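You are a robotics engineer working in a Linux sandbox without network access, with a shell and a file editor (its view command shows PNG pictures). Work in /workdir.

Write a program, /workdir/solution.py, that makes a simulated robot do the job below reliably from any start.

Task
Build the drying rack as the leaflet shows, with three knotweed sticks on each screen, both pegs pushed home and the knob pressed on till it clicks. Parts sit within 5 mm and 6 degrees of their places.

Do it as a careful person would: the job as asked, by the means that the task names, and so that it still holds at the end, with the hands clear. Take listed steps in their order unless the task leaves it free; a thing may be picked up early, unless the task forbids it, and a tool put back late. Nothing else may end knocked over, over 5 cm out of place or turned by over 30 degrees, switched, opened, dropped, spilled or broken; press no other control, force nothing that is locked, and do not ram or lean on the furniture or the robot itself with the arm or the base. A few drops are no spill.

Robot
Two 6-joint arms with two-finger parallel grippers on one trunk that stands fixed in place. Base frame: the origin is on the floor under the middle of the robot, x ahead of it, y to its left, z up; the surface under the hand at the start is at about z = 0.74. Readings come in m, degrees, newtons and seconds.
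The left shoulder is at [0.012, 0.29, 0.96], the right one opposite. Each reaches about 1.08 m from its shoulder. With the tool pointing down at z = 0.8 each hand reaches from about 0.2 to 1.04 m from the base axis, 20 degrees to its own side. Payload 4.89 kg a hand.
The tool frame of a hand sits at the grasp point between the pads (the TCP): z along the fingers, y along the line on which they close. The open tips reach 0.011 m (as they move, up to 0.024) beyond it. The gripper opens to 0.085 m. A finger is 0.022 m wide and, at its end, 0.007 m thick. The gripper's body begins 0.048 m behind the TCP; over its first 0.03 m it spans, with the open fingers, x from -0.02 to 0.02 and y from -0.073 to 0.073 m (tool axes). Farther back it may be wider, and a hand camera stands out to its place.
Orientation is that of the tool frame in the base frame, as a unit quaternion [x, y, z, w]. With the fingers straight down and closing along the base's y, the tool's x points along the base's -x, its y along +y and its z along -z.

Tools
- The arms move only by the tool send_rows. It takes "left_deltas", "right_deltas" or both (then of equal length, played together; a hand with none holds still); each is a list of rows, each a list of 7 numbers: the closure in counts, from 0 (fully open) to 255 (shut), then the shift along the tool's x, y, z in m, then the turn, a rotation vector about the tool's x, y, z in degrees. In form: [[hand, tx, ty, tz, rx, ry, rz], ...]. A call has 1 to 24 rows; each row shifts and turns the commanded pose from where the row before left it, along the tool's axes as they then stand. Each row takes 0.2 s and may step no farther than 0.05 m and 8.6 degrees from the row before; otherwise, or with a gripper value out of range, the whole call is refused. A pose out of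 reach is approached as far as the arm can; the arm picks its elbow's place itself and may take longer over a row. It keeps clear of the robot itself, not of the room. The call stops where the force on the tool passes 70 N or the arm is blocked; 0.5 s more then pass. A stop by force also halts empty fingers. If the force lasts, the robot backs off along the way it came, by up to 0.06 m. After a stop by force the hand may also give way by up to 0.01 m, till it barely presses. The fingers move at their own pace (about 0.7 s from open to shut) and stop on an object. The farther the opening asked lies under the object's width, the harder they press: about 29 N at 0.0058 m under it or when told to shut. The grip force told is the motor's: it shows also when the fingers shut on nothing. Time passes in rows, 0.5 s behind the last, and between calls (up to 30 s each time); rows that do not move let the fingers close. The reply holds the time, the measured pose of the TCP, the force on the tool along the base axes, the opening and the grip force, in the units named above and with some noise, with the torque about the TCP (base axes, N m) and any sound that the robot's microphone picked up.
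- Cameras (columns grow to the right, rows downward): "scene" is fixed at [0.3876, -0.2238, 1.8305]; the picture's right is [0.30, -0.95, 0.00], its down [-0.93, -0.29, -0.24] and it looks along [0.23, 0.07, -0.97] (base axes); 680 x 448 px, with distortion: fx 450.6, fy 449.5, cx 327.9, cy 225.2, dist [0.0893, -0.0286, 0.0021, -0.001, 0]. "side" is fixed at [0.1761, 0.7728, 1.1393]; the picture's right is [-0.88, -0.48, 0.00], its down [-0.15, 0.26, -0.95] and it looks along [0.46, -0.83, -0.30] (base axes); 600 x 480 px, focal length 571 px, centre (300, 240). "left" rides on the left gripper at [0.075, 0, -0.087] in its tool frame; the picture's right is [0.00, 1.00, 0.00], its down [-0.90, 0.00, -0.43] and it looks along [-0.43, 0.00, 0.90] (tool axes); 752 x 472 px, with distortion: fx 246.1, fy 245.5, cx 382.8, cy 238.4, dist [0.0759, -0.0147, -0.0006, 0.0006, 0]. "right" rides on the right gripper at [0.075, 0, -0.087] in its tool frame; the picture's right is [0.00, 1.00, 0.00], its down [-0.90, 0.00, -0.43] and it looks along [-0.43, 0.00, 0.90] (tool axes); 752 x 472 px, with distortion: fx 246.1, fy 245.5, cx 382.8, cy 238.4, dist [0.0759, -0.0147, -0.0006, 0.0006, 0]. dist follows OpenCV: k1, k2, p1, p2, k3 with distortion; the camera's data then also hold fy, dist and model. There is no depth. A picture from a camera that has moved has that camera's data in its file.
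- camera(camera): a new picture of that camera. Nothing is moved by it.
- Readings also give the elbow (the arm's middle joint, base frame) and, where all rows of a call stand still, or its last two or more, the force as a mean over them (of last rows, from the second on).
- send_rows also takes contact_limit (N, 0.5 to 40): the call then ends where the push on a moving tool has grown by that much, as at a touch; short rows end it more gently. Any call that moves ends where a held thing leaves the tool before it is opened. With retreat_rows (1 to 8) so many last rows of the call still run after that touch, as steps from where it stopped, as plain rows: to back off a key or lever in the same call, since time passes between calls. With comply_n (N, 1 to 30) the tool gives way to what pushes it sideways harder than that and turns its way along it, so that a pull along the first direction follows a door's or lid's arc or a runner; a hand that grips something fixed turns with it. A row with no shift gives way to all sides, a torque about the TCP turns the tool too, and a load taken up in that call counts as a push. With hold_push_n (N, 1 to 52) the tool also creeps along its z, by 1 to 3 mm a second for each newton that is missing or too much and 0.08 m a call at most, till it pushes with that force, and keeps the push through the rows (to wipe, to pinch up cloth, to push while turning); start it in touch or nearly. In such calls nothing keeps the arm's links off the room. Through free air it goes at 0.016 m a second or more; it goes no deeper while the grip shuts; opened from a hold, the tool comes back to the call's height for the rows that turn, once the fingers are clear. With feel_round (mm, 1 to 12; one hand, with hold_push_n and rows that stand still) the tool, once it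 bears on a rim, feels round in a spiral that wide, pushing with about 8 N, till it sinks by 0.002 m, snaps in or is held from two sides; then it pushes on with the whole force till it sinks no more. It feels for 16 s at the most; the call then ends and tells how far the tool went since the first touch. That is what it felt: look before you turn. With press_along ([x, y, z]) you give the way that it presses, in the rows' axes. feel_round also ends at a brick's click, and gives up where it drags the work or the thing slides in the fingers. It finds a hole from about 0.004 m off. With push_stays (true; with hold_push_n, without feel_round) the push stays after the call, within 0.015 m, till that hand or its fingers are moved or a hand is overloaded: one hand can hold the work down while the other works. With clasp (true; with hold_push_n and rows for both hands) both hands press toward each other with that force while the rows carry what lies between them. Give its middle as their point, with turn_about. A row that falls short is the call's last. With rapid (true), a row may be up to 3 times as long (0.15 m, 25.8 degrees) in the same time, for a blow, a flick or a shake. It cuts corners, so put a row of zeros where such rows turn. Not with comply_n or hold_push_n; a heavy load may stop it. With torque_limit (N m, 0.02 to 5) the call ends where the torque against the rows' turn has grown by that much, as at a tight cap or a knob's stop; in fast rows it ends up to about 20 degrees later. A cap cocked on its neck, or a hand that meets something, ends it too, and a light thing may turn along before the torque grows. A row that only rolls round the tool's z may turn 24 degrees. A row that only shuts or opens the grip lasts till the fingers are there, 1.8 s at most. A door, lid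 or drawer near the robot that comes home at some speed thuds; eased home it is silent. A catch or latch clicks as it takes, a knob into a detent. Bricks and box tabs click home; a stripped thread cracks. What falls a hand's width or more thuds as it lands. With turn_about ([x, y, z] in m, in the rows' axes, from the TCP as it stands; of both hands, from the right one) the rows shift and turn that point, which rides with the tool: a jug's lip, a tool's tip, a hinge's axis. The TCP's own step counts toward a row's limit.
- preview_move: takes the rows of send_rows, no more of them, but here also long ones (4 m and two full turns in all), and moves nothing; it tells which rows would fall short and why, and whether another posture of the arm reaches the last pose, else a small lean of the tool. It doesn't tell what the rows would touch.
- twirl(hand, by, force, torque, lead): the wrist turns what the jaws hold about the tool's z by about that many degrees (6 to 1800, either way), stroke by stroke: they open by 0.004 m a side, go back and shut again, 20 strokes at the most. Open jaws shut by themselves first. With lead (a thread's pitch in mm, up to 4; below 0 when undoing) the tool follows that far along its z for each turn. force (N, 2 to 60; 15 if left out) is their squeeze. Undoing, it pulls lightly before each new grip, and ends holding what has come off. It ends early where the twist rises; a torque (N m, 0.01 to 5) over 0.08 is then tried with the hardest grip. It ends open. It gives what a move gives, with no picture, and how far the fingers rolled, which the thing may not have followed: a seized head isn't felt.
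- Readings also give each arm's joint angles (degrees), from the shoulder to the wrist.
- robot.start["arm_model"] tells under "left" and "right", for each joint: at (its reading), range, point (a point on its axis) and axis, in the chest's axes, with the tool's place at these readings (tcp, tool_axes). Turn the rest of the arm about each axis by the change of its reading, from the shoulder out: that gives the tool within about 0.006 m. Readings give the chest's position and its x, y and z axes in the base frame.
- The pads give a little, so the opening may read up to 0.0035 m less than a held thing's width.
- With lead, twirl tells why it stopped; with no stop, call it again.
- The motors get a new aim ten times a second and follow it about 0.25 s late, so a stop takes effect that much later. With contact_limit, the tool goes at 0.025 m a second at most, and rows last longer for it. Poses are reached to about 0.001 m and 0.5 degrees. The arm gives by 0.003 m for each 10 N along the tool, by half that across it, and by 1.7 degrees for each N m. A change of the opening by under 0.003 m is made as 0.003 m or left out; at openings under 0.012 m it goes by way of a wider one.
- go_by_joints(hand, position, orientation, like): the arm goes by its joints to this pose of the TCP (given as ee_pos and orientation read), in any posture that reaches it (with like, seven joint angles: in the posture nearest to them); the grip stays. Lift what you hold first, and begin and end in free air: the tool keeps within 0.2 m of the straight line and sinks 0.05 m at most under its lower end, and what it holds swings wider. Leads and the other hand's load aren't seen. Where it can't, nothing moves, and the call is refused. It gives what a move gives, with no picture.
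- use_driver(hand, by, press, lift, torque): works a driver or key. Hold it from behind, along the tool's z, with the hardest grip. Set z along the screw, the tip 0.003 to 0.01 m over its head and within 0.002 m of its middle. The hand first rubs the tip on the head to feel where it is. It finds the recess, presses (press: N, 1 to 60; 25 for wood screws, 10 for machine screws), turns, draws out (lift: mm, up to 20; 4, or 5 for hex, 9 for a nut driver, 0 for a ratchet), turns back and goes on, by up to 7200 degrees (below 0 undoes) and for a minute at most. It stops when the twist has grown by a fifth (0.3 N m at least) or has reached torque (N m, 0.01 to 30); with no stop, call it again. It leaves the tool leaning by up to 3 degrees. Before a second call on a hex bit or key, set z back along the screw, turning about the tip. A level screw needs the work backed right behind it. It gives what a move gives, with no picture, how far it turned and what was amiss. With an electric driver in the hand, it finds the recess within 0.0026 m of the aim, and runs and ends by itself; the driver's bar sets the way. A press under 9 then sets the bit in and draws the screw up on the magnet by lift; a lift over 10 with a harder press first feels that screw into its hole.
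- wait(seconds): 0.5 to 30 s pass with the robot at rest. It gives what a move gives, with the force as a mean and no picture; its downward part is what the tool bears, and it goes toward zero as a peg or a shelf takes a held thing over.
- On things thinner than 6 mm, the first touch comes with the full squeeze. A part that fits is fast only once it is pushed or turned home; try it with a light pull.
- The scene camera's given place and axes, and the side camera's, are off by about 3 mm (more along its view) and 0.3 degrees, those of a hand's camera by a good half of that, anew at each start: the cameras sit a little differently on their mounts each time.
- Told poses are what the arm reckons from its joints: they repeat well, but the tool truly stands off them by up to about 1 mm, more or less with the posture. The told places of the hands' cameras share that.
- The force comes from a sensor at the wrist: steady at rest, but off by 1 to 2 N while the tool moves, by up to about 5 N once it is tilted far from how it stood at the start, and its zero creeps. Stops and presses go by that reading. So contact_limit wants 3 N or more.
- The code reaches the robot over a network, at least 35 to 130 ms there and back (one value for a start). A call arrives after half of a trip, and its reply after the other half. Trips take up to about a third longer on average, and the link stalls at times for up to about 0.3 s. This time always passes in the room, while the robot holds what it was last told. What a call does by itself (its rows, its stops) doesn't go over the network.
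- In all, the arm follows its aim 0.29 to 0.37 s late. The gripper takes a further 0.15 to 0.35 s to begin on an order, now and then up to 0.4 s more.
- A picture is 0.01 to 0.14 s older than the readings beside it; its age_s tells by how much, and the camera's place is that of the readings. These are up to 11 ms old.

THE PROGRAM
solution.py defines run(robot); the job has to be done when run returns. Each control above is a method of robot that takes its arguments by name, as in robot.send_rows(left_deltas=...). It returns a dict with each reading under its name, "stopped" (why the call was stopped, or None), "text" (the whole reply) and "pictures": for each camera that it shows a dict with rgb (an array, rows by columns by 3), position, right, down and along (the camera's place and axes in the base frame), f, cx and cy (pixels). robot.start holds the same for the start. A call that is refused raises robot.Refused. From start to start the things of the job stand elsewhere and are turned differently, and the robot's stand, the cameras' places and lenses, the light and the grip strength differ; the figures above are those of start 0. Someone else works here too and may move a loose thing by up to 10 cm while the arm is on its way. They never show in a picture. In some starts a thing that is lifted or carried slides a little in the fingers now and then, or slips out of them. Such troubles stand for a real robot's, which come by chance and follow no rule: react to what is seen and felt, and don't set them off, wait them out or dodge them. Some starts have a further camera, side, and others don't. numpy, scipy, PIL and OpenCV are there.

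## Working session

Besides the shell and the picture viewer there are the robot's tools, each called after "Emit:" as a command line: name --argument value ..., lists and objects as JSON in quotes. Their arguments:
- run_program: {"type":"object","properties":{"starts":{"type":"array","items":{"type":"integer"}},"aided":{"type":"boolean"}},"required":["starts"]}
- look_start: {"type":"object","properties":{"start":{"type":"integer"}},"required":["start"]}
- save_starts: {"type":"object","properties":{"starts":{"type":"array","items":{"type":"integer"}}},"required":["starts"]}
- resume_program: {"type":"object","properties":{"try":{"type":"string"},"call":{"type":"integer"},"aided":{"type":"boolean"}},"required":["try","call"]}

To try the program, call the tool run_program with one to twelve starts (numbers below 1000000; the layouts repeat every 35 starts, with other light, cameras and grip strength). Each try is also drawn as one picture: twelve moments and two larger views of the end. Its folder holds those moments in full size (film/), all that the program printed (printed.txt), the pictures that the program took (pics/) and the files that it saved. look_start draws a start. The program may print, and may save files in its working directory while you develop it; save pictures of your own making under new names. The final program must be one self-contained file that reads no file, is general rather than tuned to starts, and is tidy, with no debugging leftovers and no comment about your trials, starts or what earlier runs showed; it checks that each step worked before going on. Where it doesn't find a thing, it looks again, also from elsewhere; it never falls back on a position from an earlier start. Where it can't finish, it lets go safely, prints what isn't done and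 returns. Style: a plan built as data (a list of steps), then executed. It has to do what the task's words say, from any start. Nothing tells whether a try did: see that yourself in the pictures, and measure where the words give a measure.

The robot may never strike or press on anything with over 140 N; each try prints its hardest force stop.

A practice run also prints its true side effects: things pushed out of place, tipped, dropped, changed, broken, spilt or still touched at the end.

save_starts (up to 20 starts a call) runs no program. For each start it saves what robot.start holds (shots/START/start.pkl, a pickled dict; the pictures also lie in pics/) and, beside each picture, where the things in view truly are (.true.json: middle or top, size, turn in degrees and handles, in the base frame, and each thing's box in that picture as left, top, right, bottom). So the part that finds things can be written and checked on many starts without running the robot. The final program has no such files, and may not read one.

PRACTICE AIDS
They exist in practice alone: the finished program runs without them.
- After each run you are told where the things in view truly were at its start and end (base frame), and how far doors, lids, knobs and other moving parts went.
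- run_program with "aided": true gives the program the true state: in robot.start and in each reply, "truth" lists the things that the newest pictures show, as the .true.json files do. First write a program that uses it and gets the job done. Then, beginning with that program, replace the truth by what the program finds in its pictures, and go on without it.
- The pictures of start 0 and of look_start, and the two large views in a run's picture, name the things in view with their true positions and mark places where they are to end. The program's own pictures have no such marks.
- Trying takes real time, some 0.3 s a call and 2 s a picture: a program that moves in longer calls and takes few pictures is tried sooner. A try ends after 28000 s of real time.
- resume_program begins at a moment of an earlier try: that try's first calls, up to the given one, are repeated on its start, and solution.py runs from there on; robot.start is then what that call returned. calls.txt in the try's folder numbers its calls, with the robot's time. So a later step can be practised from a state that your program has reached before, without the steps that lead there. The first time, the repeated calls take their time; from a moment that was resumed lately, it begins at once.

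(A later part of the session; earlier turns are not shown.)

View /workdir/runs/028_start203/film.png

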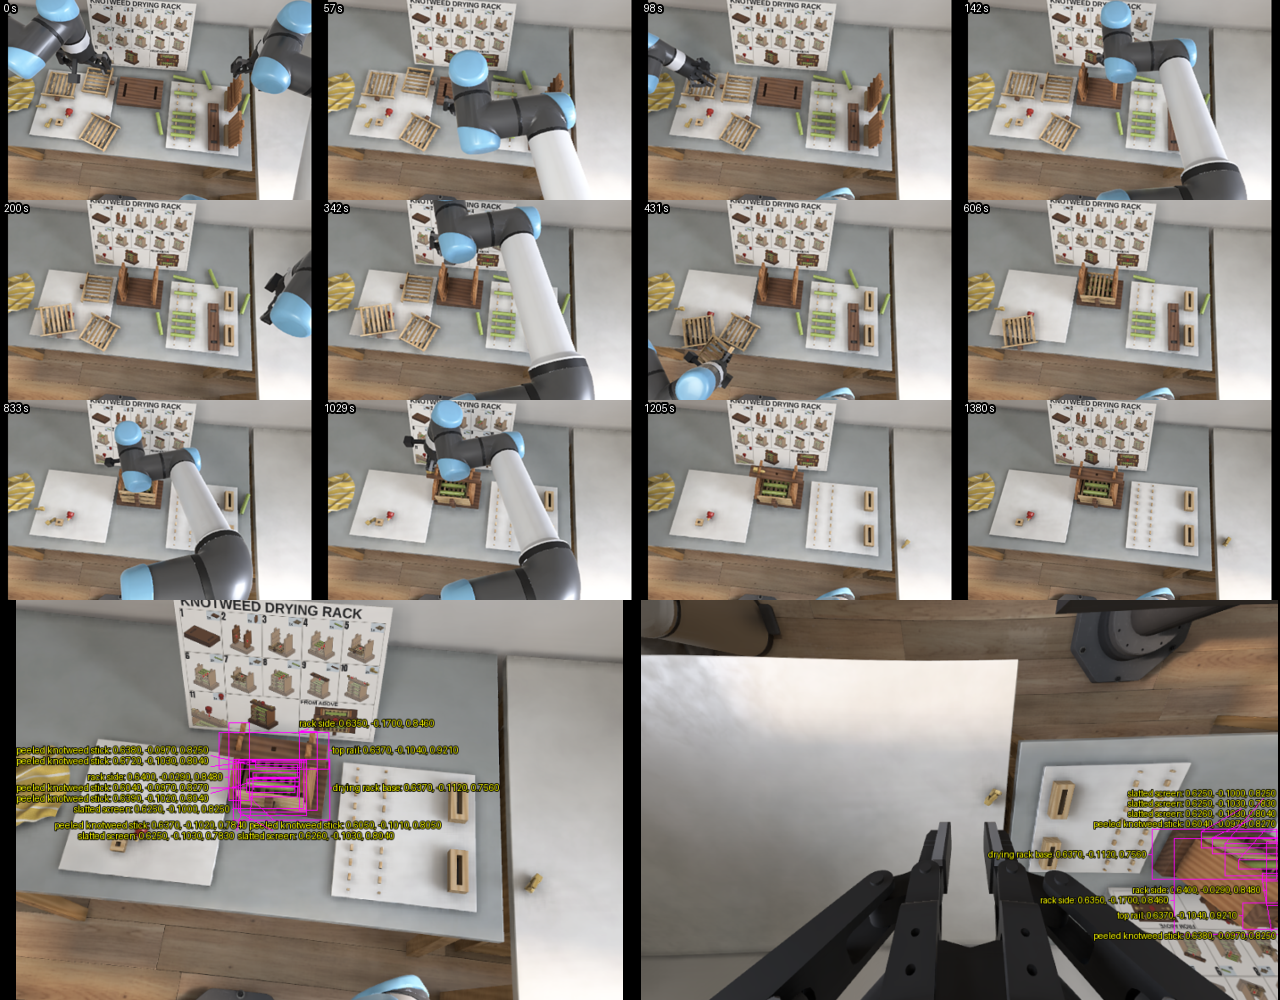

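```bash
cd /workdir; awk -F'[][]' '$2>=518 && $2<=580' runs/028_start203/log.txt | grep -v "told-tool\|refit" | cut -c1-190; cat work/t3.py
```

```text
[518] rack e0.58 c0.00 n279 at [635.2, -109.1, 771.0] h-89.7 d[-0.2, 0.2, -1.0] r[-0.1, -0.0, 0.2]
[518] check fit the back stick of the top screen True [-0.9  0.8 -0.   0.  -0.8 -0. ]
[518] STEP fit the rail cpu 197 real 1451
[518] choice right wanted 1.4 rank 0 0 0 spin 1 opening 52 seat 0
[519]   mv r 1  t 867.4 [670.0, -125.1, 952.1] err [-0.2, 0.2, -0.2] 0.0 F [-1.3, 1.0, -0.1] w 52.4 M [-0.14, -0.18, -0.01] 
[521]   mv r 23  t 872.9 [519.1, -428.9, 823.7] err [0.6, -0.5, 0.1] 0.25 F [-1.7, 0.4, 0.2] w 52.4 M [-0.04, -0.25, 0.0] 
[522] settled e0.00 c0.00 n0 at [519.6, -428.7, 748.8] h2.5 d[-0.0, -0.0, 0.0] r[-0.1, 0.0, 0.0]
[523]   mv r 1  t 874.2 [520.1, -428.9, 798.5] err [0.2, -0.2, 0.1] 0.17 F [-1.1, 1.3, 0.6] w 52.4 M [-0.2, -0.17, 0.0] 
[524]   mv r 1 {'contact_limit': 6} t 876.0 [520.3, -429.2, 773.1] err [0.6, -0.5, -0.3] 0.17 F [-1.4, 0.8, 0.3] w 52.4 M [-0.11, -0.2, 0.01] 
[525]   mv r 1  t 878.4 [520.4, -429.2, 773.1] err [0.5, -0.3, -0.2] 0.11 F [-2.0, 1.0, 1.6] w 44.0 M [-0.08, -0.14, 0.0] 
[526]   mv r 2  t 879.6 [520.5, -429.0, 822.9] err [0.1, 0.2, -0.2] 0.0 F [-1.7, 0.3, -0.3] w 44.0 M [-0.05, -0.24, 0.0] 
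[527] load [ 0.6  0.1 -0.1  0.1 -0.1 -0.1] 0.81
[529]   mv r 19  t 884.6 [635.1, -108.5, 997.9] err [-0.1, 0.0, -0.3] 0.34 F [-1.5, 0.4, -0.8] w 44.0 M [-0.04, -0.24, 0.0] 
[530] load [-0.1 -0.  -0.4  0.1  0.2 -0. ] 0.69
[530] rack e0.48 c0.00 n67 at [635.9, -109.0, 772.0] h-89.9 d[0.7, 0.1, 0.0] r[0.0, -0.0, -0.2]
[531]   mv r 1  t 886.0 [636.5, -108.5, 974.6] err [0.5, 0.0, -0.1] 0.28 F [-1.2, 0.9, -0.3] w 44.0 M [-0.12, -0.17, 0.01] 
[532] load [ 0.2  0.   0.1  0.1  0.1 -0. ] 0.65
[532] rack e0.55 c0.00 n102 at [636.3, -109.2, 772.0] h-90.3 d[0.4, -0.2, -0.0] r[-0.0, 0.0, -0.4]
[533]   mv r 1  t 887.5 [636.4, -108.4, 974.4] err [-0.0, 0.0, -0.2] 0.18 F [-1.4, 1.2, -0.4] w 44.0 M [-0.16, -0.21, 0.0] 
[534]   mv r 5 {'contact_limit': 6} t 890.2 [636.0, -108.3, 939.0] err [-0.4, 0.1, 0.4] 0.11 F [-2.4, 1.2, 0.2] w 44.0 M [-0.15, -0.28, 0.03] 
[534] seated [-0.1  0.4 -0.4 -0.7 -0.2 -1.7]
[535]   mv r 1  t 891.5 [636.0, -108.3, 939.0] err [-0.3, 0.1, 0.3] 0.07 F [-1.8, 0.6, 0.6] w 54.3 M [-0.08, -0.26, -0.01] 
[536]   mv r 2  t 892.6 [635.6, -108.5, 983.9] err [-0.7, -0.3, -0.1] 0.0 F [-1.7, 0.9, 0.6] w 54.3 M [-0.11, -0.26, -0.02] 
[537] rack e0.42 c0.00 n277 at [635.4, -109.4, 771.5] h-89.8 d[-0.9, -0.2, -0.5] r[0.0, 0.1, 0.5]
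[537] check fit the rail True [ 0.5  0.2  1.5 -0.2 -0.1 -0.4]
[537] STEP fit the first peg cpu 199 real 1500
[537] choice right wanted 1.4 rank 0 180 10 spin 0 opening 28 seat 0
[538]   mv r 1  t 894.5 [635.7, -108.4, 984.0] err [-0.3, -0.1, 0.0] 0.0 F [-1.5, 1.1, 0.5] w 28.4 M [-0.14, -0.23, -0.02] 
[540]   mv r 19  t 899.3 [519.8, 275.5, 827.7] err [1.3, 0.4, -0.4] 0.27 F [-1.3, 1.0, 0.3] w 28.4 M [-0.12, -0.18, -0.01] 
[541] settled e0.00 c0.00 n0 at [518.2, 288.2, 762.3] h93.9 d[0.5, -5.7, 7.9] r[-1.9, -0.9, 0.4]
[543]   mv r 2  t 900.7 [520.1, 273.1, 837.3] err [1.4, 0.2, 0.1] 0.27 F [-2.0, 1.2, 0.2] w 28.4 M [-0.15, -0.29, -0.05] 
[544] settled e0.00 c0.00 n0 at [518.2, 288.8, 762.2] h93.6 d[0.2, -1.5, 2.3] r[-1.5, -0.6, 0.2]
[545]   mv r 1  t 902.1 [519.0, 276.5, 812.2] err [0.4, 0.2, -0.1] 0.18 F [-1.8, 0.6, -0.1] w 28.4 M [-0.07, -0.27, -0.02] 
[546]   mv r 1 {'contact_limit': 6} t 903.8 [518.9, 278.8, 787.8] err [0.3, 0.2, 0.4] 0.18 F [-1.3, 1.4, 1.3] w 28.4 M [-0.2, -0.18, -0.01] 
[547]   mv r 1  t 905.4 [518.9, 278.8, 787.8] err [0.2, 0.1, 0.2] 0.12 F [-1.0, 1.2, 0.7] w 14.1 M [-0.17, -0.13, -0.01] 
[548]   mv r 2  t 906.5 [519.1, 278.6, 837.4] err [0.2, -0.2, -0.4] 0.0 F [-1.6, 1.0, -0.2] w 14.1 M [-0.11, -0.23, -0.02] 
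[549] load [-1.1  0.2 -2.1  0.  -1.5  0.1] 0.43
[551]   mv r 24  t 912.5 [620.4, 69.5, 968.7] err [-0.4, -0.6, -0.6] 0.17 F [-1.2, 0.9, 0.1] w 14.1 M [-0.13, -0.16, 0.01] 
[552]   mv r 6  t 914.4 [635.0, 4.1, 969.0] err [-0.0, -0.7, -0.1] 0.18 F [-2.1, 1.0, 0.3] w 14.1 M [-0.1, -0.3, 0.02] 
[553] load [ 0.6  0.  -0.6 -0.  -2.1  0.1] 0.47
[553] rack e0.57 c0.00 n289 at [635.8, -110.2, 772.4] h-89.8 d[0.4, -0.8, 0.4] r[0.3, 0.0, 0.0]
[554]   mv r 1  t 915.9 [635.0, -10.6, 962.9] err [-0.4, 2.0, 4.3] 0.48 F [-1.6, 6.4, 10.4] w 14.1 M [-0.01, -0.29, 0.06] 
[555] load [ 1.1 -0.1  0.7 -0.  -4.3  0. ] 0.48
[555] rack e0.36 c0.00 n316 at [634.8, -110.5, 772.0] h-89.9 d[-0.9, -0.3, 0.0] r[0.0, -0.1, -0.1]
[556]   mv r 1  t 917.4 [634.4, -11.4, 961.8] err [1.8, -0.1, 3.7] 0.62 F [1.6, 5.8, 14.4] w 14.1 M [-0.09, -0.21, 0.04] 
[557]   mv r 5 {'contact_limit': 3.5} t 918.6 [634.3, -13.1, 959.2] err [1.7, 7.2, 1.1] 0.37 F [-0.5, 2.2, 1.2] w 14.1 M [-0.09, -0.29, 0.05] STOP stopped in row 3 (right hand): the force on
[557] seated [ 7.2  1.7 -1.4 -1.4  6.2 -1.5]
[558]   mv r 1  t 919.5 [633.3, -11.1, 959.3] err [0.7, 0.2, 1.2] 0.46 F [0.2, 0.8, 2.9] w 14.1 M [-0.08, -0.29, 0.08] 
[559] load [ 2.  -0.1  3.1 -0.  -7.8 -0. ] 0.49
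[559] rack e0.39 c0.00 n299 at [635.0, -110.9, 772.2] h-90.0 d[0.1, -0.3, 0.2] r[0.1, -0.0, -0.1]
[560]   mv r 2  t 921.3 [634.2, -18.3, 960.4] err [-0.7, 1.0, 2.9] 0.37 F [-1.1, 4.9, 8.6] w 14.1 M [-0.28, -0.25, -0.01] 
[561]   mv r 5 {'contact_limit': 3.5} t 922.4 [634.7, -19.2, 960.1] err [-0.2, 9.1, 2.9] 0.38 F [-1.1, 1.7, 2.0] w 14.1 M [-0.15, -0.29, -0.02] STOP stopped in row 3 (right hand): the force 
[561] seated [ 9.4 -0.2 -1.7 -3.2  5.8  0.3]
[562]   mv r 1  t 923.3 [634.6, -18.7, 959.7] err [-0.3, 0.6, 2.2] 0.36 F [-1.5, 1.5, 6.1] w 14.1 M [-0.2, -0.25, -0.04] 
[563] load [ 1.  -0.2  0.9 -0.  -5.3 -0.1] 0.49
[563] rack e0.35 c0.00 n291 at [633.5, -110.6, 772.1] h-90.0 d[-1.5, 0.2, 0.1] r[0.1, -0.0, 0.0]
[564]   mv r 1  t 924.9 [634.8, -15.7, 957.9] err [0.2, 0.2, 1.5] 0.38 F [-2.6, 2.1, 7.5] w 14.1 M [-0.3, -0.2, -0.06] 
[565]   mv r 5 {'contact_limit': 3.5} t 926.1 [634.4, -17.3, 957.8] err [1.3, 7.6, 1.5] 0.36 F [-1.3, 1.5, 1.3] w 14.1 M [-0.09, -0.26, -0.06] STOP stopped in row 3 (right hand): the force o
[565] seated [ 7.7  1.3  0.  -5.4  3.1 -1. ]
[566]   mv r 1  t 927.0 [634.2, -16.0, 957.8] err [1.1, -0.1, 1.4] 0.21 F [0.2, 1.8, 4.5] w 14.1 M [-0.21, -0.36, -0.02] 
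[567] load [ 1.4 -0.   1.  -0.  -6.9 -0. ] 0.52
[567] rack e0.43 c0.00 n217 at [634.6, -112.9, 772.2] h-90.8 d[1.2, -2.3, 0.2] r[0.2, -0.0, -0.8]
[568]   mv r 1  t 928.8 [634.5, -19.0, 957.7] err [-0.0, 0.0, 1.7] 0.46 F [1.1, 2.1, 7.6] w 14.1 M [-0.29, -0.2, 0.04] 
[569]   mv r 5 {'contact_limit': 3.5} t 929.9 [634.4, -20.0, 957.4] err [-1.5, 8.1, 1.5] 0.08 F [-1.6, 1.9, 2.1] w 14.1 M [-0.22, -0.27, -0.06] STOP stopped in row 3 (right hand): the force 
[569] seated [ 8.1 -1.6  1.1 -0.7 -1.1  0.5]
[570]   mv r 1  t 930.9 [635.6, -19.0, 957.5] err [-0.4, 0.1, 1.5] 0.19 F [-4.4, 2.1, 5.0] w 14.1 M [-0.22, -0.19, -0.13] 
[571] load [ 0.9  0.1  1.7  0.  -5.7  0. ] 0.5
[571] rack e0.43 c0.00 n216 at [632.8, -109.4, 771.8] h-91.3 d[-1.8, 3.6, -0.2] r[0.1, -0.1, -0.5]
[572]   mv r 1  t 932.5 [635.4, -16.8, 958.3] err [1.0, -0.6, 2.3] 0.52 F [-0.6, 1.6, 7.0] w 14.1 M [-0.35, -0.15, -0.03] 
[573]   mv r 5 {'contact_limit': 3.5} t 933.7 [634.8, -17.7, 956.7] err [0.6, 7.5, 2.3] 0.31 F [-1.3, 2.3, 0.8] w 14.1 M [-0.24, -0.15, -0.08] STOP stopped in row 3 (right hand): the force o
[573] seated [ 7.8  0.4  0.9 -2.5  0.3 -4.8]
[574]   mv r 1  t 934.6 [635.1, -16.4, 956.0] err [0.7, -0.2, 1.5] 0.38 F [-1.1, 1.4, 3.1] w 14.1 M [-0.2, -0.12, -0.07] 
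[575] rack e0.54 c0.00 n122 at [635.4, -109.5, 771.9] h-90.1 d[2.5, -0.2, -0.1] r[0.0, 0.0, 1.2]
[576]   mv r 1  t 936.2 [635.5, -15.7, 955.5] err [-0.2, 0.1, 2.6] 0.49 F [-2.5, 2.3, 8.4] w 14.1 M [-0.36, -0.17, -0.07] 
[577]   mv r 5 {'contact_limit': 3.5} t 937.4 [635.4, -16.4, 955.2] err [-0.3, 8.4, 0.8] 0.28 F [-1.6, 1.9, 2.1] w 14.1 M [-0.23, -0.17, -0.09] STOP stopped in row 3 (right hand): the force 
[577] seated [ 8.  -0.3  2.7 -2.9 -1.   3.7]
[577] SETBACK fit the first peg the peg does not go in
[578]   mv r 2 {'contact_limit': 10} t 939.1 [635.8, -2.1, 963.7] err [0.1, -0.3, -2.7] 0.15 F [-1.3, -0.4, -6.2] w 14.1 M [-0.11, -0.17, -0.08] 
[578] STEP fit the first peg cpu 205 real 1607
[578] SETBACK fit the first peg a pose is out of reach
[578] STEP fit the first peg cpu 205 real 1607
[578] SETBACK fit the first peg a pose is out of reach
[578] STEP fit the first peg cpu 205 real 1607
[580]   mv r 24  t 944.9 [478.9, -635.0, 1112.9] err [-0.2, 1.0, 2.8] 0.11 F [-1.2, 0.8, 0.1] w 14.1 M [-0.1, -0.16, -0.01] 
exec(open('/workdir/work/dev.py').read())
A=records(sys.argv[1]); bx=eval(sys.argv[2]); sc=500/(bx[2]-bx[0])
ims=[]
for c in sys.argv[3:]:
    raw=c.endswith('r'); r=A[int(c.rstrip('r'))]; v=rview(r); w=rworld(r)
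    im=overlay(v,[] if raw else [t.placed for t in w.things if t.name],bx,sc); cv2.putText(im,c,(3,20),0,0.7,(0,0,255),2); ims.append(im)
tiles(ims,min(3,len(ims)))
```

```bash
cd /workdir; cat work/dev.py; awk -F'[][]' '$2>=540 && $2<=555' runs/028_start203/log.txt | grep  "refit\|near" | cut -c1-190; grep -n "peg" runs/028_start203/log.txt | grep "found" | cut -c1-150
```

```text
import sys,json,glob,time,pickle,os
for _f in sorted(glob.glob('/workdir/src/*.py')): exec(compile(open(_f).read(),_f,'exec'))
np.set_printoptions(precision=3,suppress=True,linewidth=170)
def load(f,opening=85):
    f=f.replace('.png','').replace('.json','')
    d=json.load(open(f+'.json')); d['rgb']=cv2.imread(f+'.png')[:,:,::-1]; v=View(d); v.name=f
    if 'left' in f or 'right' in f: v.blockers=[(sh,v.T@inv(CAMERA_MOUNT)) for sh in hand_shapes(opening)]
    return v
def truth(s):
    T={}
    for c in ['scene','left','right','side']:
        try: d=json.load(open(f'/workdir/shots/{s}/pics/000_{c}.true.json'))
        except: continue
        for t in d['things']: T[(t['name'],tuple(t['centre']))]=t
    return list(T.values())
def img(v): return np.clip(255*(v.rgb/255)**0.8,0,255).astype(np.uint8)[:,:,::-1].copy()
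def draw(shape,T,views,others=(),tile=400,pad=15,text=""):
    ims=[]
    for v in views:
        o=Outline(shape,T,v,others,3,saturation)
        if not len(o.local): continue
        lo=o.pixels.min(0)-pad; hi=o.pixels.max(0)+pad; s=tile/(hi-lo).max()
        A=np.array([[s,0,-lo[0]*s],[0,s,-lo[1]*s]])
        im=cv2.warpAffine(img(v),A,(tile,tile),flags=cv2.INTER_CUBIC)
        for p,b in zip((o.pixels-lo)*s,o.bare): cv2.circle(im,(int(p[0]*8),int(p[1]*8)),7,(255,0,0) if b else (0,255,255),-1,cv2.LINE_AA,3)
        cv2.putText(im,text,(3,14),0,0.45,(0,0,255),1)
        ims.append(im)
    return ims
def tiles(ims,cols,out='/workdir/work/m.png'):
    ims=ims+[0*ims[0]]*(-len(ims)%cols)
    cv2.imwrite(out,np.vstack([np.hstack(ims[i:i+cols]) for i in range(0,len(ims),cols)]))
def survey(s): return [load(f) for f in sorted(glob.glob(f'/workdir/runs/007_start{s}/pics/*.png')) if 'scene' not in f and 'side' not in f and '000_' not in f]
def calib(V):
    for h in ('left','right'):
        W=[v for v in V if h in v.name]
        if W:
            m=calibrated_mount(W)
            for v in W: v.T=v.T@inv(CAMERA_MOUNT)@m
    return V
def records(run):
    out=[]
    with open(f'/workdir/runs/{run}/views.pkl','rb') as f:
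        while True:
            try: out.append(pickle.load(f))
            except EOFError: break
    pics=sorted(p for p in glob.glob(f'/workdir/runs/{run}/pics/*.png') if '000_' not in p and ('left' in p or 'right' in p))
    pics=pics[len(pics)-len(out):]
    for r,p in zip(out,pics):
        r['file']=p
    return {r['call']:r for r in out}
def rview(r):
    v=load(r['file']); a=r['arms'][r['arm']=='right']
    v.told=v.T
    v.T=r['T']@(CAMERA_MOUNT if a['mount'] is None else a['mount']); v.blockers=[(s,r['T']) for s in hand_shapes(round(r['opening']))]
    return v
def rworld(r):
    w=World(); w.things=[Thing(KINDS[k],T,n,p) for k,T,n,p in r['things']]; w.fixtures+=[(SIDE_HOLDER,T) for T in r['fixtures']]+[(CLEATS,t.T) for t in w.things if t.kind is mat_kinds[1]]
    return w
def show(T): return f"{(T[:3,3]*1000).round(1).tolist()} r{np.degrees(rotvec(T)).round(2).tolist()}"
def overlay(v,placed,box=None,scale=3,others=()):
    im=img(v)
    if box is None: box=(0,0,*v.size)
    x0,y0,x1,y1=box
    im=cv2.resize(im[y0:y1,x0:x1],None,fx=scale,fy=scale,interpolation=cv2.INTER_CUBIC)
    for k,(s,T) in enumerate(placed):
        o=Outline(s,T,v,[*others,*placed[:k],*placed[k+1:]],3,saturation)
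        for p,b in zip((o.pixels+0.5-(x0,y0))*scale-0.5,o.bare): cv2.circle(im,(int(p[0]*8),int(p[1]*8)),7,(255,0,0) if b else (0,255,255),-1,cv2.LINE_AA,3)
    return im
class FakeRobot:
    Refused=KeyError
    def __init__(s,start): s.start=start
def job_at(path):
    st=pickle.load(open(path,'rb')); job=Job(FakeRobot(st['start'])); set_state(job,st); DEV['job']=job; return job
def stepn(name): return next(s for s in PLAN if s.name.startswith(name))
def layout_views(s):
    if s<12: return calib(survey(s))
    run=glob.glob(f'/workdir/runs/0[12][90]_start{s}')[0].split('/')[-1]
    arms=pickle.load(open(f'/workdir/work/lay/{s}.pkl','rb'))['arms']; V=[]
    for r in records(run).values():
        r['arms']=arms; V.append(rview(r))
    return V
[541] refit peg e0.65 c0.93 n110 at [517.7, 293.9, 754.4] h93.6 d[-0.6, -0.5, 0.3] r[-1.1, 1.0, 0.2]
[541] refit peg e0.65 c0.94 n111 at [517.5, 293.7, 754.5] h93.4 d[-0.7, -0.7, 0.5] r[-1.6, 1.9, -0.1]
[541] refit peg e0.25 c0.40 n94 at [515.4, 297.6, 751.8] h-86.4 d[-2.9, 3.2, -2.2] r[1.9, -0.1, -179.7]
[544] refit peg e0.64 c0.89 n254 at [518.0, 290.3, 759.9] h93.4 d[-0.2, 2.1, -2.4] r[1.1, 0.6, -0.5]
[544] refit peg e0.64 c0.90 n254 at [517.8, 291.0, 759.0] h93.3 d[-0.3, 2.8, -3.2] r[1.4, 1.1, -0.7]
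[544] refit peg e0.18 c0.31 n221 at [520.2, 301.4, 761.7] h-84.2 d[2.0, 13.2, -0.6] r[0.4, -0.2, -178.1]
[549] refit peg e0.43 c0.61 n72 at [518.5, 287.5, 810.1] h93.8 d[-0.1, -1.3, -2.0] r[1.4, 0.1, 0.1]
[549] refit peg e0.44 c0.58 n71 at [518.5, 288.5, 808.9] h93.8 d[-0.1, -0.2, -3.2] r[2.1, 0.2, 0.1]
[549] refit peg e0.44 c0.58 n70 at [518.5, 289.0, 808.4] h93.8 d[-0.2, 0.3, -3.7] r[2.4, 0.2, 0.1]
[553] refit peg e0.46 c0.51 n70 at [635.2, -6.5, 942.4] h-89.8 d[0.1, -0.3, 0.2] r[0.0, -0.0, 0.0]
[553] refit peg e0.47 c0.49 n74 at [635.2, -6.9, 941.6] h-89.8 d[0.0, -0.6, -0.6] r[-2.1, -0.0, 0.1]
[553] refit peg e0.47 c0.49 n74 at [635.2, -7.1, 941.4] h-89.8 d[0.0, -0.8, -0.9] r[-2.2, -0.0, 0.1]
[553] refit first side e0.57 c0.93 n163 at [635.7, -44.0, 772.1] h-89.7 d[0.2, -0.2, 0.1] r[0.8, 0.0, 0.1]
[555] refit peg e0.47 c0.54 n57 at [635.2, -20.9, 935.4] h-89.8 d[-0.3, -0.7, 0.4] r[0.1, 0.0, -0.1]
[555] refit peg e0.48 c0.56 n61 at [635.4, -21.3, 935.7] h-89.8 d[-0.1, -1.1, 0.7] r[-4.3, 0.0, -0.0]
[555] refit peg e0.48 c0.54 n59 at [635.3, -21.5, 935.9] h-89.8 d[-0.1, -1.3, 1.0] r[-5.7, 0.0, -0.1]
[555] refit first side e0.35 c0.88 n170 at [633.3, -44.0, 771.9] h-89.9 d[-1.3, 0.2, -0.1] r[0.2, -0.2, -0.0]
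41:[26] found peg e0.64 c0.82 n255 at [456.5, 246.9, 752.7] h-15.4
42:[26] found peg e0.59 c0.83 n508 at [529.4, 291.5, 752.9] h95.2
1499:[692] found peg e0.35 c0.51 n254 at [665.5, 406.9, 746.6] h102.4
1637:[756] found peg e0.67 c0.86 n92 at [475.1, -640.6, 743.9] h141.7
1638:[756] found peg e0.68 c0.58 n77 at [475.3, -639.7, 752.3] h142.7
```

```bash
cd /workdir; cat src/a_geo.py src/b_shapes.py src/c_vis.py
```

```text
import copy
import itertools
from collections import Counter
from contextlib import suppress
from dataclasses import dataclass, field, replace
from functools import cached_property, lru_cache, partial, reduce

import cv2
import numpy as np
from numpy.linalg import inv
from scipy.optimize import linprog
from scipy.spatial import ConvexHull
from scipy.spatial.transform import Rotation

MM = 0.001
X, Y, Z = np.eye(3)


# ---------------------------------------------------------------------------
# Poses: 4 x 4 matrices in metres; angles are given in degrees
# ---------------------------------------------------------------------------

def pose(position=(0, 0, 0), rotation=np.eye(3)):
    T = np.eye(4)
    T[:3, :3], T[:3, 3] = rotation, position
    return T


def shift(x=0.0, y=0.0, z=0.0):
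    """A pure translation, given in millimetres."""
    return pose(np.array([x, y, z]) * MM)


def turn(axis, degrees):
    return pose(rotation=cv2.Rodrigues(np.asarray(axis, float) * np.radians(degrees))[0])


def apply(T, points):
    return points @ T[:3, :3].T + T[:3, 3]


def unit(v):
    return v / np.maximum(np.linalg.norm(v, axis=-1, keepdims=True), 1e-12)


def rotvec(R):
    return Rotation.from_matrix(R[:3, :3]).as_rotvec()


def heading(v):
    return float(np.degrees(np.arctan2(v[1], v[0])))


def nudged(T, twist):
    """T after a shift and a turn (radians) along its own axes."""
    return T @ pose(twist[:3], cv2.Rodrigues(np.asarray(twist[3:], float))[0])


def twist_between(A, B):
    D = inv(A) @ B
    return np.r_[D[:3, 3], rotvec(D)]


def apart(A, B):
    """Distance in millimetres and angle in degrees between two poses."""
    twist = twist_between(A, B)
    return np.linalg.norm(twist[:3]) / MM, np.degrees(np.linalg.norm(twist[3:]))


def between(A, B, share):
    return nudged(A, share * twist_between(A, B))


def swept(*poses, stride):
    """The poses, with so many in between that no step is over `stride` millimetres or 7.5 degrees."""
    result = [poses[0]]
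    for a, b in zip(poses, poses[1:]):
        distance, angle = apart(a, b)
        count = int(max(distance / stride, angle / 7.5)) + 1
        result += [between(a, b, (k + 1) / count) for k in range(count)]
    return result


# ---------------------------------------------------------------------------
# Shapes: unions of convex pieces, with points sampled along their edges
# ---------------------------------------------------------------------------

def span(value):
    return (-value, value) if np.isscalar(value) else value


def box(x, y, z):
    """Corners of a box; each extent is a (low, high) pair or a half width."""
    return np.array(list(itertools.product(span(x), span(y), span(z))), float)


def loft(*boxes):
    return np.vstack([box(*b) for b in boxes])


def lathe(*rings, sides=24):
    """Points of a convex body of revolution about z, from (radius, z) rings."""
    a = np.linspace(0, 2 * np.pi, sides, endpoint=False)
    return np.vstack([np.c_[r * np.cos(a), r * np.sin(a), np.full(sides, z)] for r, z in rings])


def mirrored(pieces, axis):
    return list(pieces) + [p * (1 - 2 * axis) for p in pieces]


class Shape:
    """Built from point clouds in millimetres, one for each convex piece. A plain one is mere ground in pictures."""

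    def __init__(self, pieces, spacing=3.0, plain=False):
        self.plain = plain
        self.corners = [np.asarray(p, float) * MM for p in pieces]
        planes, samples, volumes = [], [], []
        for index, points in enumerate(self.corners):
            hull = ConvexHull(points)
            planes.append(np.unique(hull.equations.round(7), axis=0))
            volumes.append(hull.volume)
            samples += [(index, *s) for s in self._edge_samples(hull, spacing * MM)]
        most = max(map(len, planes))
        self.planes = np.array([np.vstack([p] + [p[:1]] * (most - len(p))) for p in planes])
        owner, point, tangent, first, second = (np.array(c) for c in zip(*samples))
        self.skeleton = np.vstack([point, [p.mean(0) for p in self.corners]])
        exposed = np.ones(len(point), bool)
        for probe in (first - second, second - first, first + second):
            depth = self.distances(point + 0.1 * MM * unit(probe))
            depth[np.arange(len(point)), owner] = 1.0
            exposed &= depth.min(1) > 1e-6
        self.points, self.tangents = point[exposed], tangent[exposed]
        self.faces = np.stack([first[exposed], second[exposed]], 1)
        self.creased = (first * second).sum(1)[exposed] < np.cos(np.radians(50))
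        every = np.vstack(self.corners)
        self.low, self.high = every.min(0), every.max(0)
        self.middle = (self.low + self.high) / 2
        self.centroid = np.average([p.mean(0) for p in self.corners], axis=0, weights=volumes)
        self.radius = np.linalg.norm(every - self.middle, axis=1).max()

    @staticmethod
    def _edge_samples(hull, spacing):
        normals = hull.equations[:, :3]
        for facet, neighbours in enumerate(hull.neighbors):
            for corner, other in enumerate(neighbours):
                if other > facet and normals[facet] @ normals[other] < 0.9999:
                    a, b = hull.points[np.delete(hull.simplices[facet], corner)]
                    count = int(np.linalg.norm(b - a) / spacing + 0.87) or 1
                    for share in (np.arange(count) + 0.5) / count:
                        yield a + share * (b - a), unit(b - a), normals[facet], normals[other]

    def distances(self, points):
        """For each point and piece a lower bound of the distance; negative inside."""
        flat = self.planes.reshape(-1, 4)
        return (points @ flat[:, :3].T + flat[:, 3]).reshape(len(points), *self.planes.shape[:2]).max(2)

    def box_distance(self, points):
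        return np.maximum(self.low - points, points - self.high).max(-1)

    def cast(self, eye, rays):
        """How many ray lengths from the eye each ray first meets the shape; inf if never. Each may have its own eye."""
        reach = np.full(len(rays), np.inf)
        near = np.linalg.norm(np.cross(unit(rays), self.middle - eye), axis=1) <= self.radius
        if near.any():
            flat, layout = self.planes.reshape(-1, 4), (-1, *self.planes.shape[:2])
            slope = (rays[near] @ flat[:, :3].T).reshape(layout)
            slope[np.abs(slope) < 1e-12] = 1e-12
            t = -((eye[near] if eye.ndim > 1 else eye) @ flat[:, :3].T + flat[:, 3]).reshape(layout) / slope
            enter = np.where(slope < 0, t, 0.0).max(2)
            leave = np.where(slope > 0, t, np.inf).min(2)
            reach[near] = np.where((0 < enter) & (enter < leave), enter, np.inf).min(1)
        return reach


def first_hits(eye, rays, placed):
    """How many ray lengths from the eye each ray first meets one of the (shape, pose) pairs."""
    return np.min([np.full(len(rays), np.inf), *(shape.cast(apply(inv(T), eye), rays @ T[:3, :3]) for shape, T in placed)], 0)


def gap(shape, T, other, U, enough=0.02):
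    """A lower bound of the distance between two placed shapes, capped at `enough`."""
    least = enough
    if np.linalg.norm(apply(T, shape.middle) - apply(U, other.middle)) < shape.radius + other.radius + enough:
        for a, b, into in ((shape, other, inv(U) @ T), (other, shape, inv(T) @ U)):
            points = apply(into, a.skeleton)
            points = points[b.box_distance(points) < least]
            if len(points):
                least = min(least, b.distances(points).min())
    return least


def resting(shape, T, others, level=True):
    """The pose after a shape has sunk and tipped onto what lies under it; what it barely overlaps does not count.

    If it is `level` already, it tips only on uneven ground.
    """
    points, centroid = apply(T, shape.skeleton[::1 + len(shape.skeleton) // 400]), apply(T, shape.centroid)
    down, head_start = np.broadcast_to(-Z, points.shape), 0.012
    drops = np.max([first_hits(points + head_start * Z + 2 * MM * aside, down, others) for aside in (X, -X, Y, -Y)], 0)
    drops = np.minimum(drops - head_start, 0.3)
    steepest = 0 if level and np.ptp(points[:, 2] - drops) < MM else 0.4
    levers = (points - centroid)[:, :2]
    rise, *slopes = linprog([1, *[MM] * 4], -np.c_[np.ones(len(points)), levers, -levers], drops,
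                            bounds=[(None, None), *[(0, steepest)] * 4]).x
    along_x, along_y = np.subtract(slopes[:2], slopes[2:])
    return pose(centroid + rise * Z) @ turn((along_y, -along_x, 0), np.degrees(1)) @ pose(-centroid) @ T


# ---------------------------------------------------------------------------
# The parts and the hand, in millimetres
# ---------------------------------------------------------------------------

TABLE_Z = 0.740
MAT_Z = 0.749
SLOT_X = 66.4
SIDE_HEIGHT = 141.5
RUNNER_TOPS = (15.1, 57.3, 99.5)
NOTCH_PITCH = 34.0


def plate(length, width, z, holes):
    """A plate with square-cornered holes along x, each (centre, half length, half width)."""
    pieces, x = [], -length
    for centre, half, across in holes:
        pieces += [box((x, centre - half), width, z), *mirrored([box((centre - half, centre + half), (across, width), z)], Y)]
        x = centre + half
    return pieces + [box((x, length), width, z)]


def side_pieces():
    """Origin between the lower shoulders, runners towards +x."""
    pieces = [box(5, 55, (0, SIDE_HEIGHT)), loft((5, 30, (-20.5, 0)), (3, 28, (-24.5, -24.5))),
              box(5, 12, (SIDE_HEIGHT, 153.1)), *mirrored([box(5, (4.7, 12), (153.1, 163))], Y),
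              loft((5, 12, (163, 168)), (2.6, 9.5, (172.5, 172.5)))]
    return pieces + [loft(((5, 13), 55, (z - 7, z - 2.4)), ((5, 13), 50.3, (z, z))) for z in RUNNER_TOPS]


def screen_pieces():
    """Origin under the middle notch, pull towards -y."""
    half = [loft(((52, 60), (-55.6, 46), (0, 12)), ((54, 58), (55, 55), (2, 10))),
            *(box((x - 4.9, x + 4.9), (-55.6, 47), (0.5, 4)) for x in (18, 36)),
            *mirrored([box((33.2, 38.8), y, (4, 11.8)) for y in ((8.9, 25.1), (42.9, 46.5))], Y)]
    return [box(69, (-61.1, -55.6), (0, 22)), box(7.5, (-78.7, -61.1), (3.4, 20.7)),
            box(4.9, (-55.6, 47), (0.5, 4)), box(52, (47, 53), (0, 9.2)), *mirrored(half, X)]


HALF_TURN = turn(Z, 180)
BASE = Shape(plate(95, 62, (-32, 0), [(-SLOT_X, 5.7, 30.7), (SLOT_X, 5.7, 30.7)]), 4)
SIDE = Shape(side_pieces())
SCREEN = Shape(screen_pieces())
STICK = Shape([lathe((radius, -end), (radius, end))[:, [2, 0, 1]] for radius, end in ((7.8, 48.8), (3.8, 49.1))])
RAIL = Shape(plate(100, 22, (0, 12), [(-SLOT_X, 5.8, 13), (0, 4.4, 4.4), (SLOT_X, 5.8, 13)]), 2)
PEG = Shape([box((-15.2, 0), 6.5, (-3.9, 13.6)), loft(((0, 20.3), 3.9, 3.9), ((26.2, 26.2), 2.5, 2.5))], 1.2)
KNOB = Shape([lathe((2.9, -10.1), (4, -8.1), (4, 0)), lathe((10.9, 0), (10.9, 2), (8, 8.2)),
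              lathe((8, 8.2), (13.8, 14), (13.8, 25), (11.7, 27.4))], 1.5)
KNOB_HOLDER = Shape(plate(15, 15, (0, 12), [(0, 4.6, 4.6)]), 2)
SIDE_HOLDER = Shape([p + (0, 0, -25) for p in plate(18, 43, (0, 24.5), [(0, 5.7, 30.7)])], 5)
LEAFLET = Shape([apply(turn(Y, 30), box((0, 2), 210, (0, 300)))], 8, plain=True)
TABLE = Shape([box(2000, 2000, (-100, 0))], 2000, plain=True)
CLEATS = Shape([box(6.5, 2.75, 3) + (31 * k - 0.8, y, 7.5) for k in np.arange(-4.5, 5) for y in (50.25, 110.75)], plain=True)
MATS = [Shape([box(150, half, 4.5)], 8, plain=True) for half in (153, 143.5)]

CAMERA_MOUNT = pose((0.075, 0, -0.087), np.array([[0, 1, 0], [-0.9031, 0, -0.4294], [-0.4294, 0, 0.9031]]).T)
FULL_OPENING = 85.2


def tip_depth(opening):
    """How far the fingertips reach beyond the TCP; the pads swing on a link."""
    return np.sqrt(57.5 ** 2 - (opening / 2 - 5.6) ** 2) - 33.0


def pad_pieces(opening):
    inner, tip = opening / 2, tip_depth(opening)
    return mirrored([loft((11, (inner, inner + 6.5), (tip - 37.5, tip - 1.5)), (9.5, (inner, inner + 6.5), (tip, tip)))], Y)


OPEN_PADS = Shape([p + (0.15, 0, 0.5) for p in pad_pieces(FULL_OPENING)], 1)


@lru_cache(maxsize=None)
def hand_shapes(opening):
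    """The fingertips and the rest of the hand, in the tool's frame."""
    inner, tip = opening / 2, tip_depth(opening)
    swing = 0.8 * (1 - opening / FULL_OPENING) - 0.12
    knuckle = (30.6 + 31.7 * np.cos(swing), -83.5 + 31.7 * np.sin(swing))
    pivot, heel = (inner + 7.5, tip - 44.5), (inner + 25.5, tip - 51)

    def joints(half_width, *centres):
        return np.vstack([lathe((6.5, -half_width), (6.5, half_width), sides=8)[:, [2, 0, 1]] + (0, *c) for c in centres])

    def prism(half_width, *corners):
        return np.array([(x, y, z) for x, z in corners for y in span(half_width)])

    backing = box(11, (inner + 6.5, inner + 12.5), (tip - 40, tip - 6))
    links = [np.vstack([joints(15, pivot), joints(20, (13.2, -77.5))]), joints(15, pivot, heel, knuckle, (30.6, -83.5))]
    body = [loft((14, 15, (-48, -48)), (14, 39, (-98, -80))), lathe((38, -97), (38, -145), sides=12),
            box((-54, -30), 16, (-118, -82))]
    camera = [prism(13, (62, -93), (87, -81), (97, -101), (72, -113)), prism(6, (36, -108), (36, -121), (70, -94), (74, -104))]
    return Shape([*pad_pieces(opening), *mirrored([backing], Y)], 3), Shape([*mirrored(links, Y), *body, *camera], 6)


# ---------------------------------------------------------------------------
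# Pictures, and fitting a shape's edges to them
# ---------------------------------------------------------------------------

SWELL_PX = 0.4


def saturation(rgb):
    return (rgb.max(-1) - rgb.min(-1)) / (rgb.max(-1) + 20)


def brightness(rgb):
    return np.log(rgb.mean(-1) + 40)


def darkness(rgb):
    return -brightness(rgb)


@dataclass(frozen=True)
class Tint:
    """A colour as log(red / green) and log(green / blue), with the range of its brightness."""
    warm: float
    yellow: float
    level: tuple = (30, 300)
    slack: float = 0.09

    def __call__(self, rgb):
        r, g, b = np.moveaxis(np.log(rgb + 4), -1, 0)
        size = np.hypot(self.warm, self.yellow)
        along = ((r - g) * self.warm + (g - b) * self.yellow) / size ** 2
        across = ((r - g) * self.yellow - (g - b) * self.warm) / size
        top = rgb.max(-1)
        lit = np.clip(np.minimum(top / self.level[0], self.level[1] / (top + 1)), 0, 1) ** 3
        return lit * np.clip((along - 0.25) / 0.45, 0, 1) * np.exp(-0.5 * (across / self.slack) ** 4)


class View:
    """One picture with its camera. `blockers` are the (shape, pose) pairs of the robot in it."""

    def __init__(self, picture):
        axes = np.array([picture["right"], picture["down"], picture["along"]]).T
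        self.T = pose(picture["position"], Rotation.from_matrix(axes).as_matrix())
        self.focal = np.array([picture["f"], picture.get("fy", picture["f"])], float)
        self.centre = np.array([picture["cx"], picture["cy"]], float) - 0.5
        self.lens = np.array(picture.get("dist", np.zeros(5)), float)
        self.blockers = []
        rgb = np.asarray(picture["rgb"], np.float32)[..., :3]
        self.size = np.array(rgb.shape[1::-1])
        coarse = cv2.resize(rgb, None, fx=0.2, fy=0.2, interpolation=cv2.INTER_AREA).reshape(-1, 3)
        greys = coarse[(coarse.min(1) > 0.72 * coarse.max(1)) & (coarse.max(1) > 70) & (coarse.max(1) < 250)]
        white = np.median(greys if len(greys) > 50 else coarse, axis=0)
        self.rgb = rgb * (150 / np.maximum(white, 1)).astype(np.float32)

    @property
    def eye(self):
        return self.T[:3, 3]

    def project(self, points):
        """Pixels of the points; those behind the camera or far aside land outside the picture."""
        q = (points - self.eye) @ self.T[:3, :3]
        depth = np.maximum(q[..., 2], 1e-6)
        x, y = np.clip(q[..., 0] / depth, -4, 4), np.clip(q[..., 1] / depth, -4, 4)
        r = np.minimum(x * x + y * y, 3.2)
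        k1, k2, p1, p2, k3 = self.lens
        scale = 1 + r * (k1 + r * (k2 + r * k3))
        bent = np.stack([x * scale + 2 * p1 * x * y + p2 * (r + 2 * x * x),
                         y * scale + 2 * p2 * x * y + p1 * (r + 2 * y * y)], -1)
        return bent * self.focal + self.centre

    def lift(self, pixels):
        """Points one metre deep on the sight lines through the pixels."""
        flat = cv2.undistortPoints(((pixels - self.centre) / self.focal).reshape(-1, 1, 2), np.eye(3), self.lens)
        return apply(self.T, np.c_[flat.reshape(-1, 2), np.ones(len(pixels))])

    def shows(self, pixels, border=3):
        return ((pixels >= border) & (pixels <= self.size - 1 - border)).all(-1)

    def sample(self, pixels, image=None):
        pixels = pixels.astype(np.float32)
        return cv2.remap(self.rgb if image is None else image, pixels[..., 0], pixels[..., 1],
                         cv2.INTER_LINEAR, borderMode=cv2.BORDER_REPLICATE)

    def reach(self, points, placed):
        """Share of the way to each point at which the sight line first meets a placed shape."""
        return first_hits(self.eye, points - self.eye, placed)

    def nearness(self, placed):
        """An image of one over the depth of the robot and the placed shapes."""
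        small = self.size // 6
        pixels = (np.stack(np.meshgrid(*map(np.arange, small)), -1) + 0.5) * self.size / small
        depths = self.reach(self.lift(pixels.reshape(-1, 2)), [*self.blockers, *placed])
        return cv2.resize((1 / depths).reshape(small[::-1]).astype(np.float32), tuple(self.size))

    def patches(self, shape, T, others):
        """The colours where the placed shape should show, and those of the free ground around it."""
        pixels = self.project(apply(T, shape.skeleton))
        pixels = pixels[self.shows(pixels)]
        if len(pixels) < 8:
            return np.zeros((0, 3)), np.zeros((0, 3))
        rim = 0.012 * self.focal[0] / np.linalg.norm(apply(T, shape.middle) - self.eye)
        grid = np.stack(np.meshgrid(*np.linspace(pixels.min(0) - rim, pixels.max(0) + rim, 40).T), -1).reshape(-1, 2)
        grid = grid[self.shows(grid)]
        far, colours = self.lift(grid), self.sample(grid[None])[0]
        own = self.reach(far, [(shape, T)])
        rest = self.reach(far, [*((s, U) for s, U in others if not s.plain), *self.blockers])
        return colours[own < rest], colours[np.isinf(own) & np.isinf(rest)]


class Outline:
    """The edges of a placed shape that one view can show, with the picture's response across them."""

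    STEP = 0.5

    def __init__(self, shape, T, view, others, reach_px, cue):
        self.view = view
        sight = unit(apply(inv(T), view.eye) - shape.points)
        facing = np.einsum("nij,nj->ni", shape.faces, sight)
        rim = (facing.max(1) > 0) & (facing.min(1) <= 0)
        keep = rim | (shape.creased & (facing.min(1) > 0.12))
        keep &= np.abs((sight * shape.tangents).sum(1)) < 0.96
        keep &= view.shows(view.project(apply(T, shape.points)), 5)
        keep = np.flatnonzero(keep)
        keep = keep[view.reach(apply(T, shape.points[keep]), [(shape, T)]) > 0.997]
        self.thinning = 1 + len(keep) // 500
        keep = keep[::self.thinning]
        outward = unit(np.cross(sight[keep], shape.tangents[keep]))
        outward *= np.sign((outward * shape.faces[keep].sum(1)).sum(1))[:, None]
        points, outward = apply(T, shape.points[keep]), outward @ T[:3, :3].T
        pixel = np.linalg.norm(points - view.eye, axis=1, keepdims=True) / view.focal[0]
        others = [*((s, U) for s, U in others if not s.plain), *view.blockers]
        beside = [view.reach(points + k * pixel * outward, others) for k in (2.5, -1.5)]
        seen = np.minimum(*beside) > 1 - 2 / view.focal[0]
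        own = view.reach(points + 2.5 * pixel * outward, [(shape, T)])
        self.rim = rim[keep][seen]
        self.bare = self.rim & (np.isinf(own) & np.isinf(beside[0]))[seen]
        self.local, points, outward = shape.points[keep][seen], points[seen], outward[seen]
        self.pixels = view.project(points)
        along = unit(view.project(points + 1e-4 * shape.tangents[keep][seen] @ T[:3, :3].T) - self.pixels)
        self.normals = along[:, ::-1] * [1, -1]
        self.normals *= np.sign(((view.project(points + 1e-4 * outward) - self.pixels) * self.normals).sum(1))[:, None]
        self.offsets = np.arange(-np.ceil(reach_px), np.ceil(reach_px) + 0.1, self.STEP)
        if len(points):
            self.slope, self.response = self._respond(along, cue)

    def _respond(self, along, cue):
        """Edges against the bare background count only where the cue falls from inside to outside."""
        padded = np.arange(-4, len(self.offsets) + 4) * self.STEP + self.offsets[0]
        line = self.pixels[:, None] + padded[None, :, None] * self.normals[:, None]
        colour = np.mean([self.view.sample(line + k * along[:, None]) for k in (-1.2, 0, 1.2)], axis=0)
        inner, outer = colour[:, :-8], colour[:, 8:]
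        slope = np.linalg.norm(colour[:, 6:-2] - colour[:, 2:-6], axis=2)
        level = 0.5 * (inner.mean(2) + outer.mean(2)) + 40
        gate = np.where(self.bare[:, None], np.clip(0.1 + (cue(inner) - cue(outer)) / 0.15, 0.1, 1.0), 0.6)
        return slope, gate * np.tanh(slope / level / 0.3)

    def moved(self, T):
        """How far each edge point has gone across its edge at pose T, in pixels."""
        return ((self.view.project(apply(T, self.local)) - self.pixels) * self.normals).sum(1)

    def jacobian(self, frame, inside):
        """The same for small twists of a frame that carries the shape at `inside`."""
        here = self.moved(frame @ inside)
        return np.stack([(self.moved(nudged(frame, 1e-5 * axis) @ inside) - here) / 1e-5 for axis in np.eye(6)], 1)

    def matches(self, expected, width):
        """The offset and strength of the likeliest picture edge near each expected offset."""
        s = self.slope
        peak = np.zeros(s.shape, bool)
        peak[:, 1:-1] = (s[:, 1:-1] >= s[:, :-2]) & (s[:, 1:-1] > s[:, 2:])
        nearness = np.exp(-0.5 * ((self.offsets - expected[:, None]) / width) ** 2)
        best = np.clip(np.argmax(self.response * peak * nearness, 1), 1, s.shape[1] - 2)
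        row = np.arange(len(s))
        a, b, c = s[row, best - 1], s[row, best], s[row, best + 1]
        refined = np.clip(0.5 * (a - c) / np.minimum(a - 2 * b + c, -1e-6), -0.5, 0.5)
        return self.offsets[best] + refined * self.STEP, self.response[row, best] * peak[row, best]


@dataclass
class Fit:
    """A fitted pose. `edges` is the mean strength of the picture's edges at the `count` points of its outline."""
    T: np.ndarray
    edges: float = 0.0
    count: int = 0
    colour: float = 0.0

    @property
    def merit(self):
        return self.edges * self.colour

    @property
    def believed(self):
        return self.edges > 0.27 and self.merit > 0.17

    @property
    def clear(self):
        return self.merit > 0.33

    @property
    def evidence(self):
        """Unlike the merit, this grows with each further edge that the pose explains."""
        return self.count * (self.edges - 0.2) * max(self.colour, 0.01)


def fit(members, views, others, doubt, frame=None, cue=saturation):
    """Moves (shape, pose) pairs as one body onto the edges in the views; gives the first one's pose.

    `doubt` is how far they may be off, in millimetres and degrees along the axes of `frame`.
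    Without a frame these are the robot's axes, through the first shape's middle.
    Blur makes bright things look thicker and dark ones thinner, so that swell is fitted as well.
    """
    sigma = np.array(doubt, float) * np.repeat([MM, np.radians(1)], 3)
    first = pose(apply(members[0][1], members[0][0].middle)) if frame is None else frame
    carried = [(shape, inv(first) @ T) for shape, T in members]

    def outlines(frame, reach_px):
        placed = [(shape, frame @ inside) for shape, inside in carried]
        found = [(Outline(shape, T, view, [*others, *placed[:k], *placed[k + 1:]], reach_px(view), cue), carried[k][1])
                 for k, (shape, T) in enumerate(placed) for view in views]
        return [(outline, inside) for outline, inside in found if len(outline.local)]

    def search_px(view):
        travel = 2.5 * (sigma[:3].max() + sigma[3:].max() * members[0][0].radius)
        return np.clip(travel * view.focal[0] / max(np.linalg.norm(first[:3, 3] - view.eye), 0.08), 4, 60)

    frame, swell = nudged(first, coarse_twist(outlines(first, search_px), first, sigma)), 0.0
    prior = np.append(sigma, SWELL_PX) ** -2
    for widths in ((2.5, 2.0, 1.5), (1.2, 1.0, 0.8, 0.8)):
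        seen = outlines(frame, lambda view: 2.5 * widths[0])
        if sum(len(o.local) for o, _ in seen) < 8:
            return Fit(members[0][1])
        J = np.vstack([np.c_[o.jacobian(frame, inside), o.rim] for o, inside in seen])
        for width in widths:
            now = [o.moved(frame @ inside) + swell * o.rim for o, inside in seen]
            found, strength = np.hstack([o.matches(n, width) for (o, _), n in zip(seen, now)])
            error = found - np.hstack(now)
            weight = strength * np.clip(1 - (error / (2 * width)) ** 2, 0, 1) ** 2
            pull = J.T @ (weight * error) - prior * np.append(twist_between(first, frame), swell)
            step = np.linalg.solve(J.T @ (J * weight[:, None]) + np.diag(prior), pull)
            frame, swell = nudged(frame, step[:6]), swell + step[6]
    shares = np.hstack([np.full(len(o.local), o.thinning) for o, _ in seen])
    edges = np.average(strength * np.exp(-0.5 * (error / 1.2) ** 2), weights=shares)
    return Fit(frame @ carried[0][1], float(edges), int(shares.sum()))


def coarse_twist(outlines, frame, sigma):
    """The best of many twists within the doubt, judged by the edge responses."""
    noise = np.random.default_rng(0).standard_normal((1500, 6)).clip(-2.5, 2.5)
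    noise[0] = 0
    some = slice(None, None, 1 + sum(len(o.local) for o, _ in outlines) // 400)
    tables = [(o.response[some], o.jacobian(frame, inside)[some], o.offsets) for o, inside in outlines]
    best = np.zeros(6)
    for scale, blur in ((1.0, 3.0), (0.4, 2.0), (0.15, 1.0)) if tables else ():
        twists = best + noise * sigma * scale
        score, count = 0, 0
        for response, J, offsets in tables:
            smooth = cv2.GaussianBlur(response, (0, 1), blur)
            column = ((J @ twists.T - offsets[0]) / Outline.STEP + 0.5).clip(0, len(offsets) - 1).astype(int)
            score, count = score + np.take_along_axis(smooth, column, 1).sum(0), count + len(J)
        best = twists[np.argmax(score / count - 0.002 * ((twists / sigma) ** 2).sum(1))]
    return best


def calibrated_mount(views):
    """Where a hand's camera really sits, from views in which that hand is wide open."""
    seen = [copy.copy(view) for view in views]
    for view in seen:
        view.T, view.blockers = CAMERA_MOUNT, []
    pads = fit([(OPEN_PADS, np.eye(4))], seen, [], (1.5, 1.5, 1.5, 0.01, 0.01, 0.01), cue=darkness)
    return inv(pads.T) @ CAMERA_MOUNT
```

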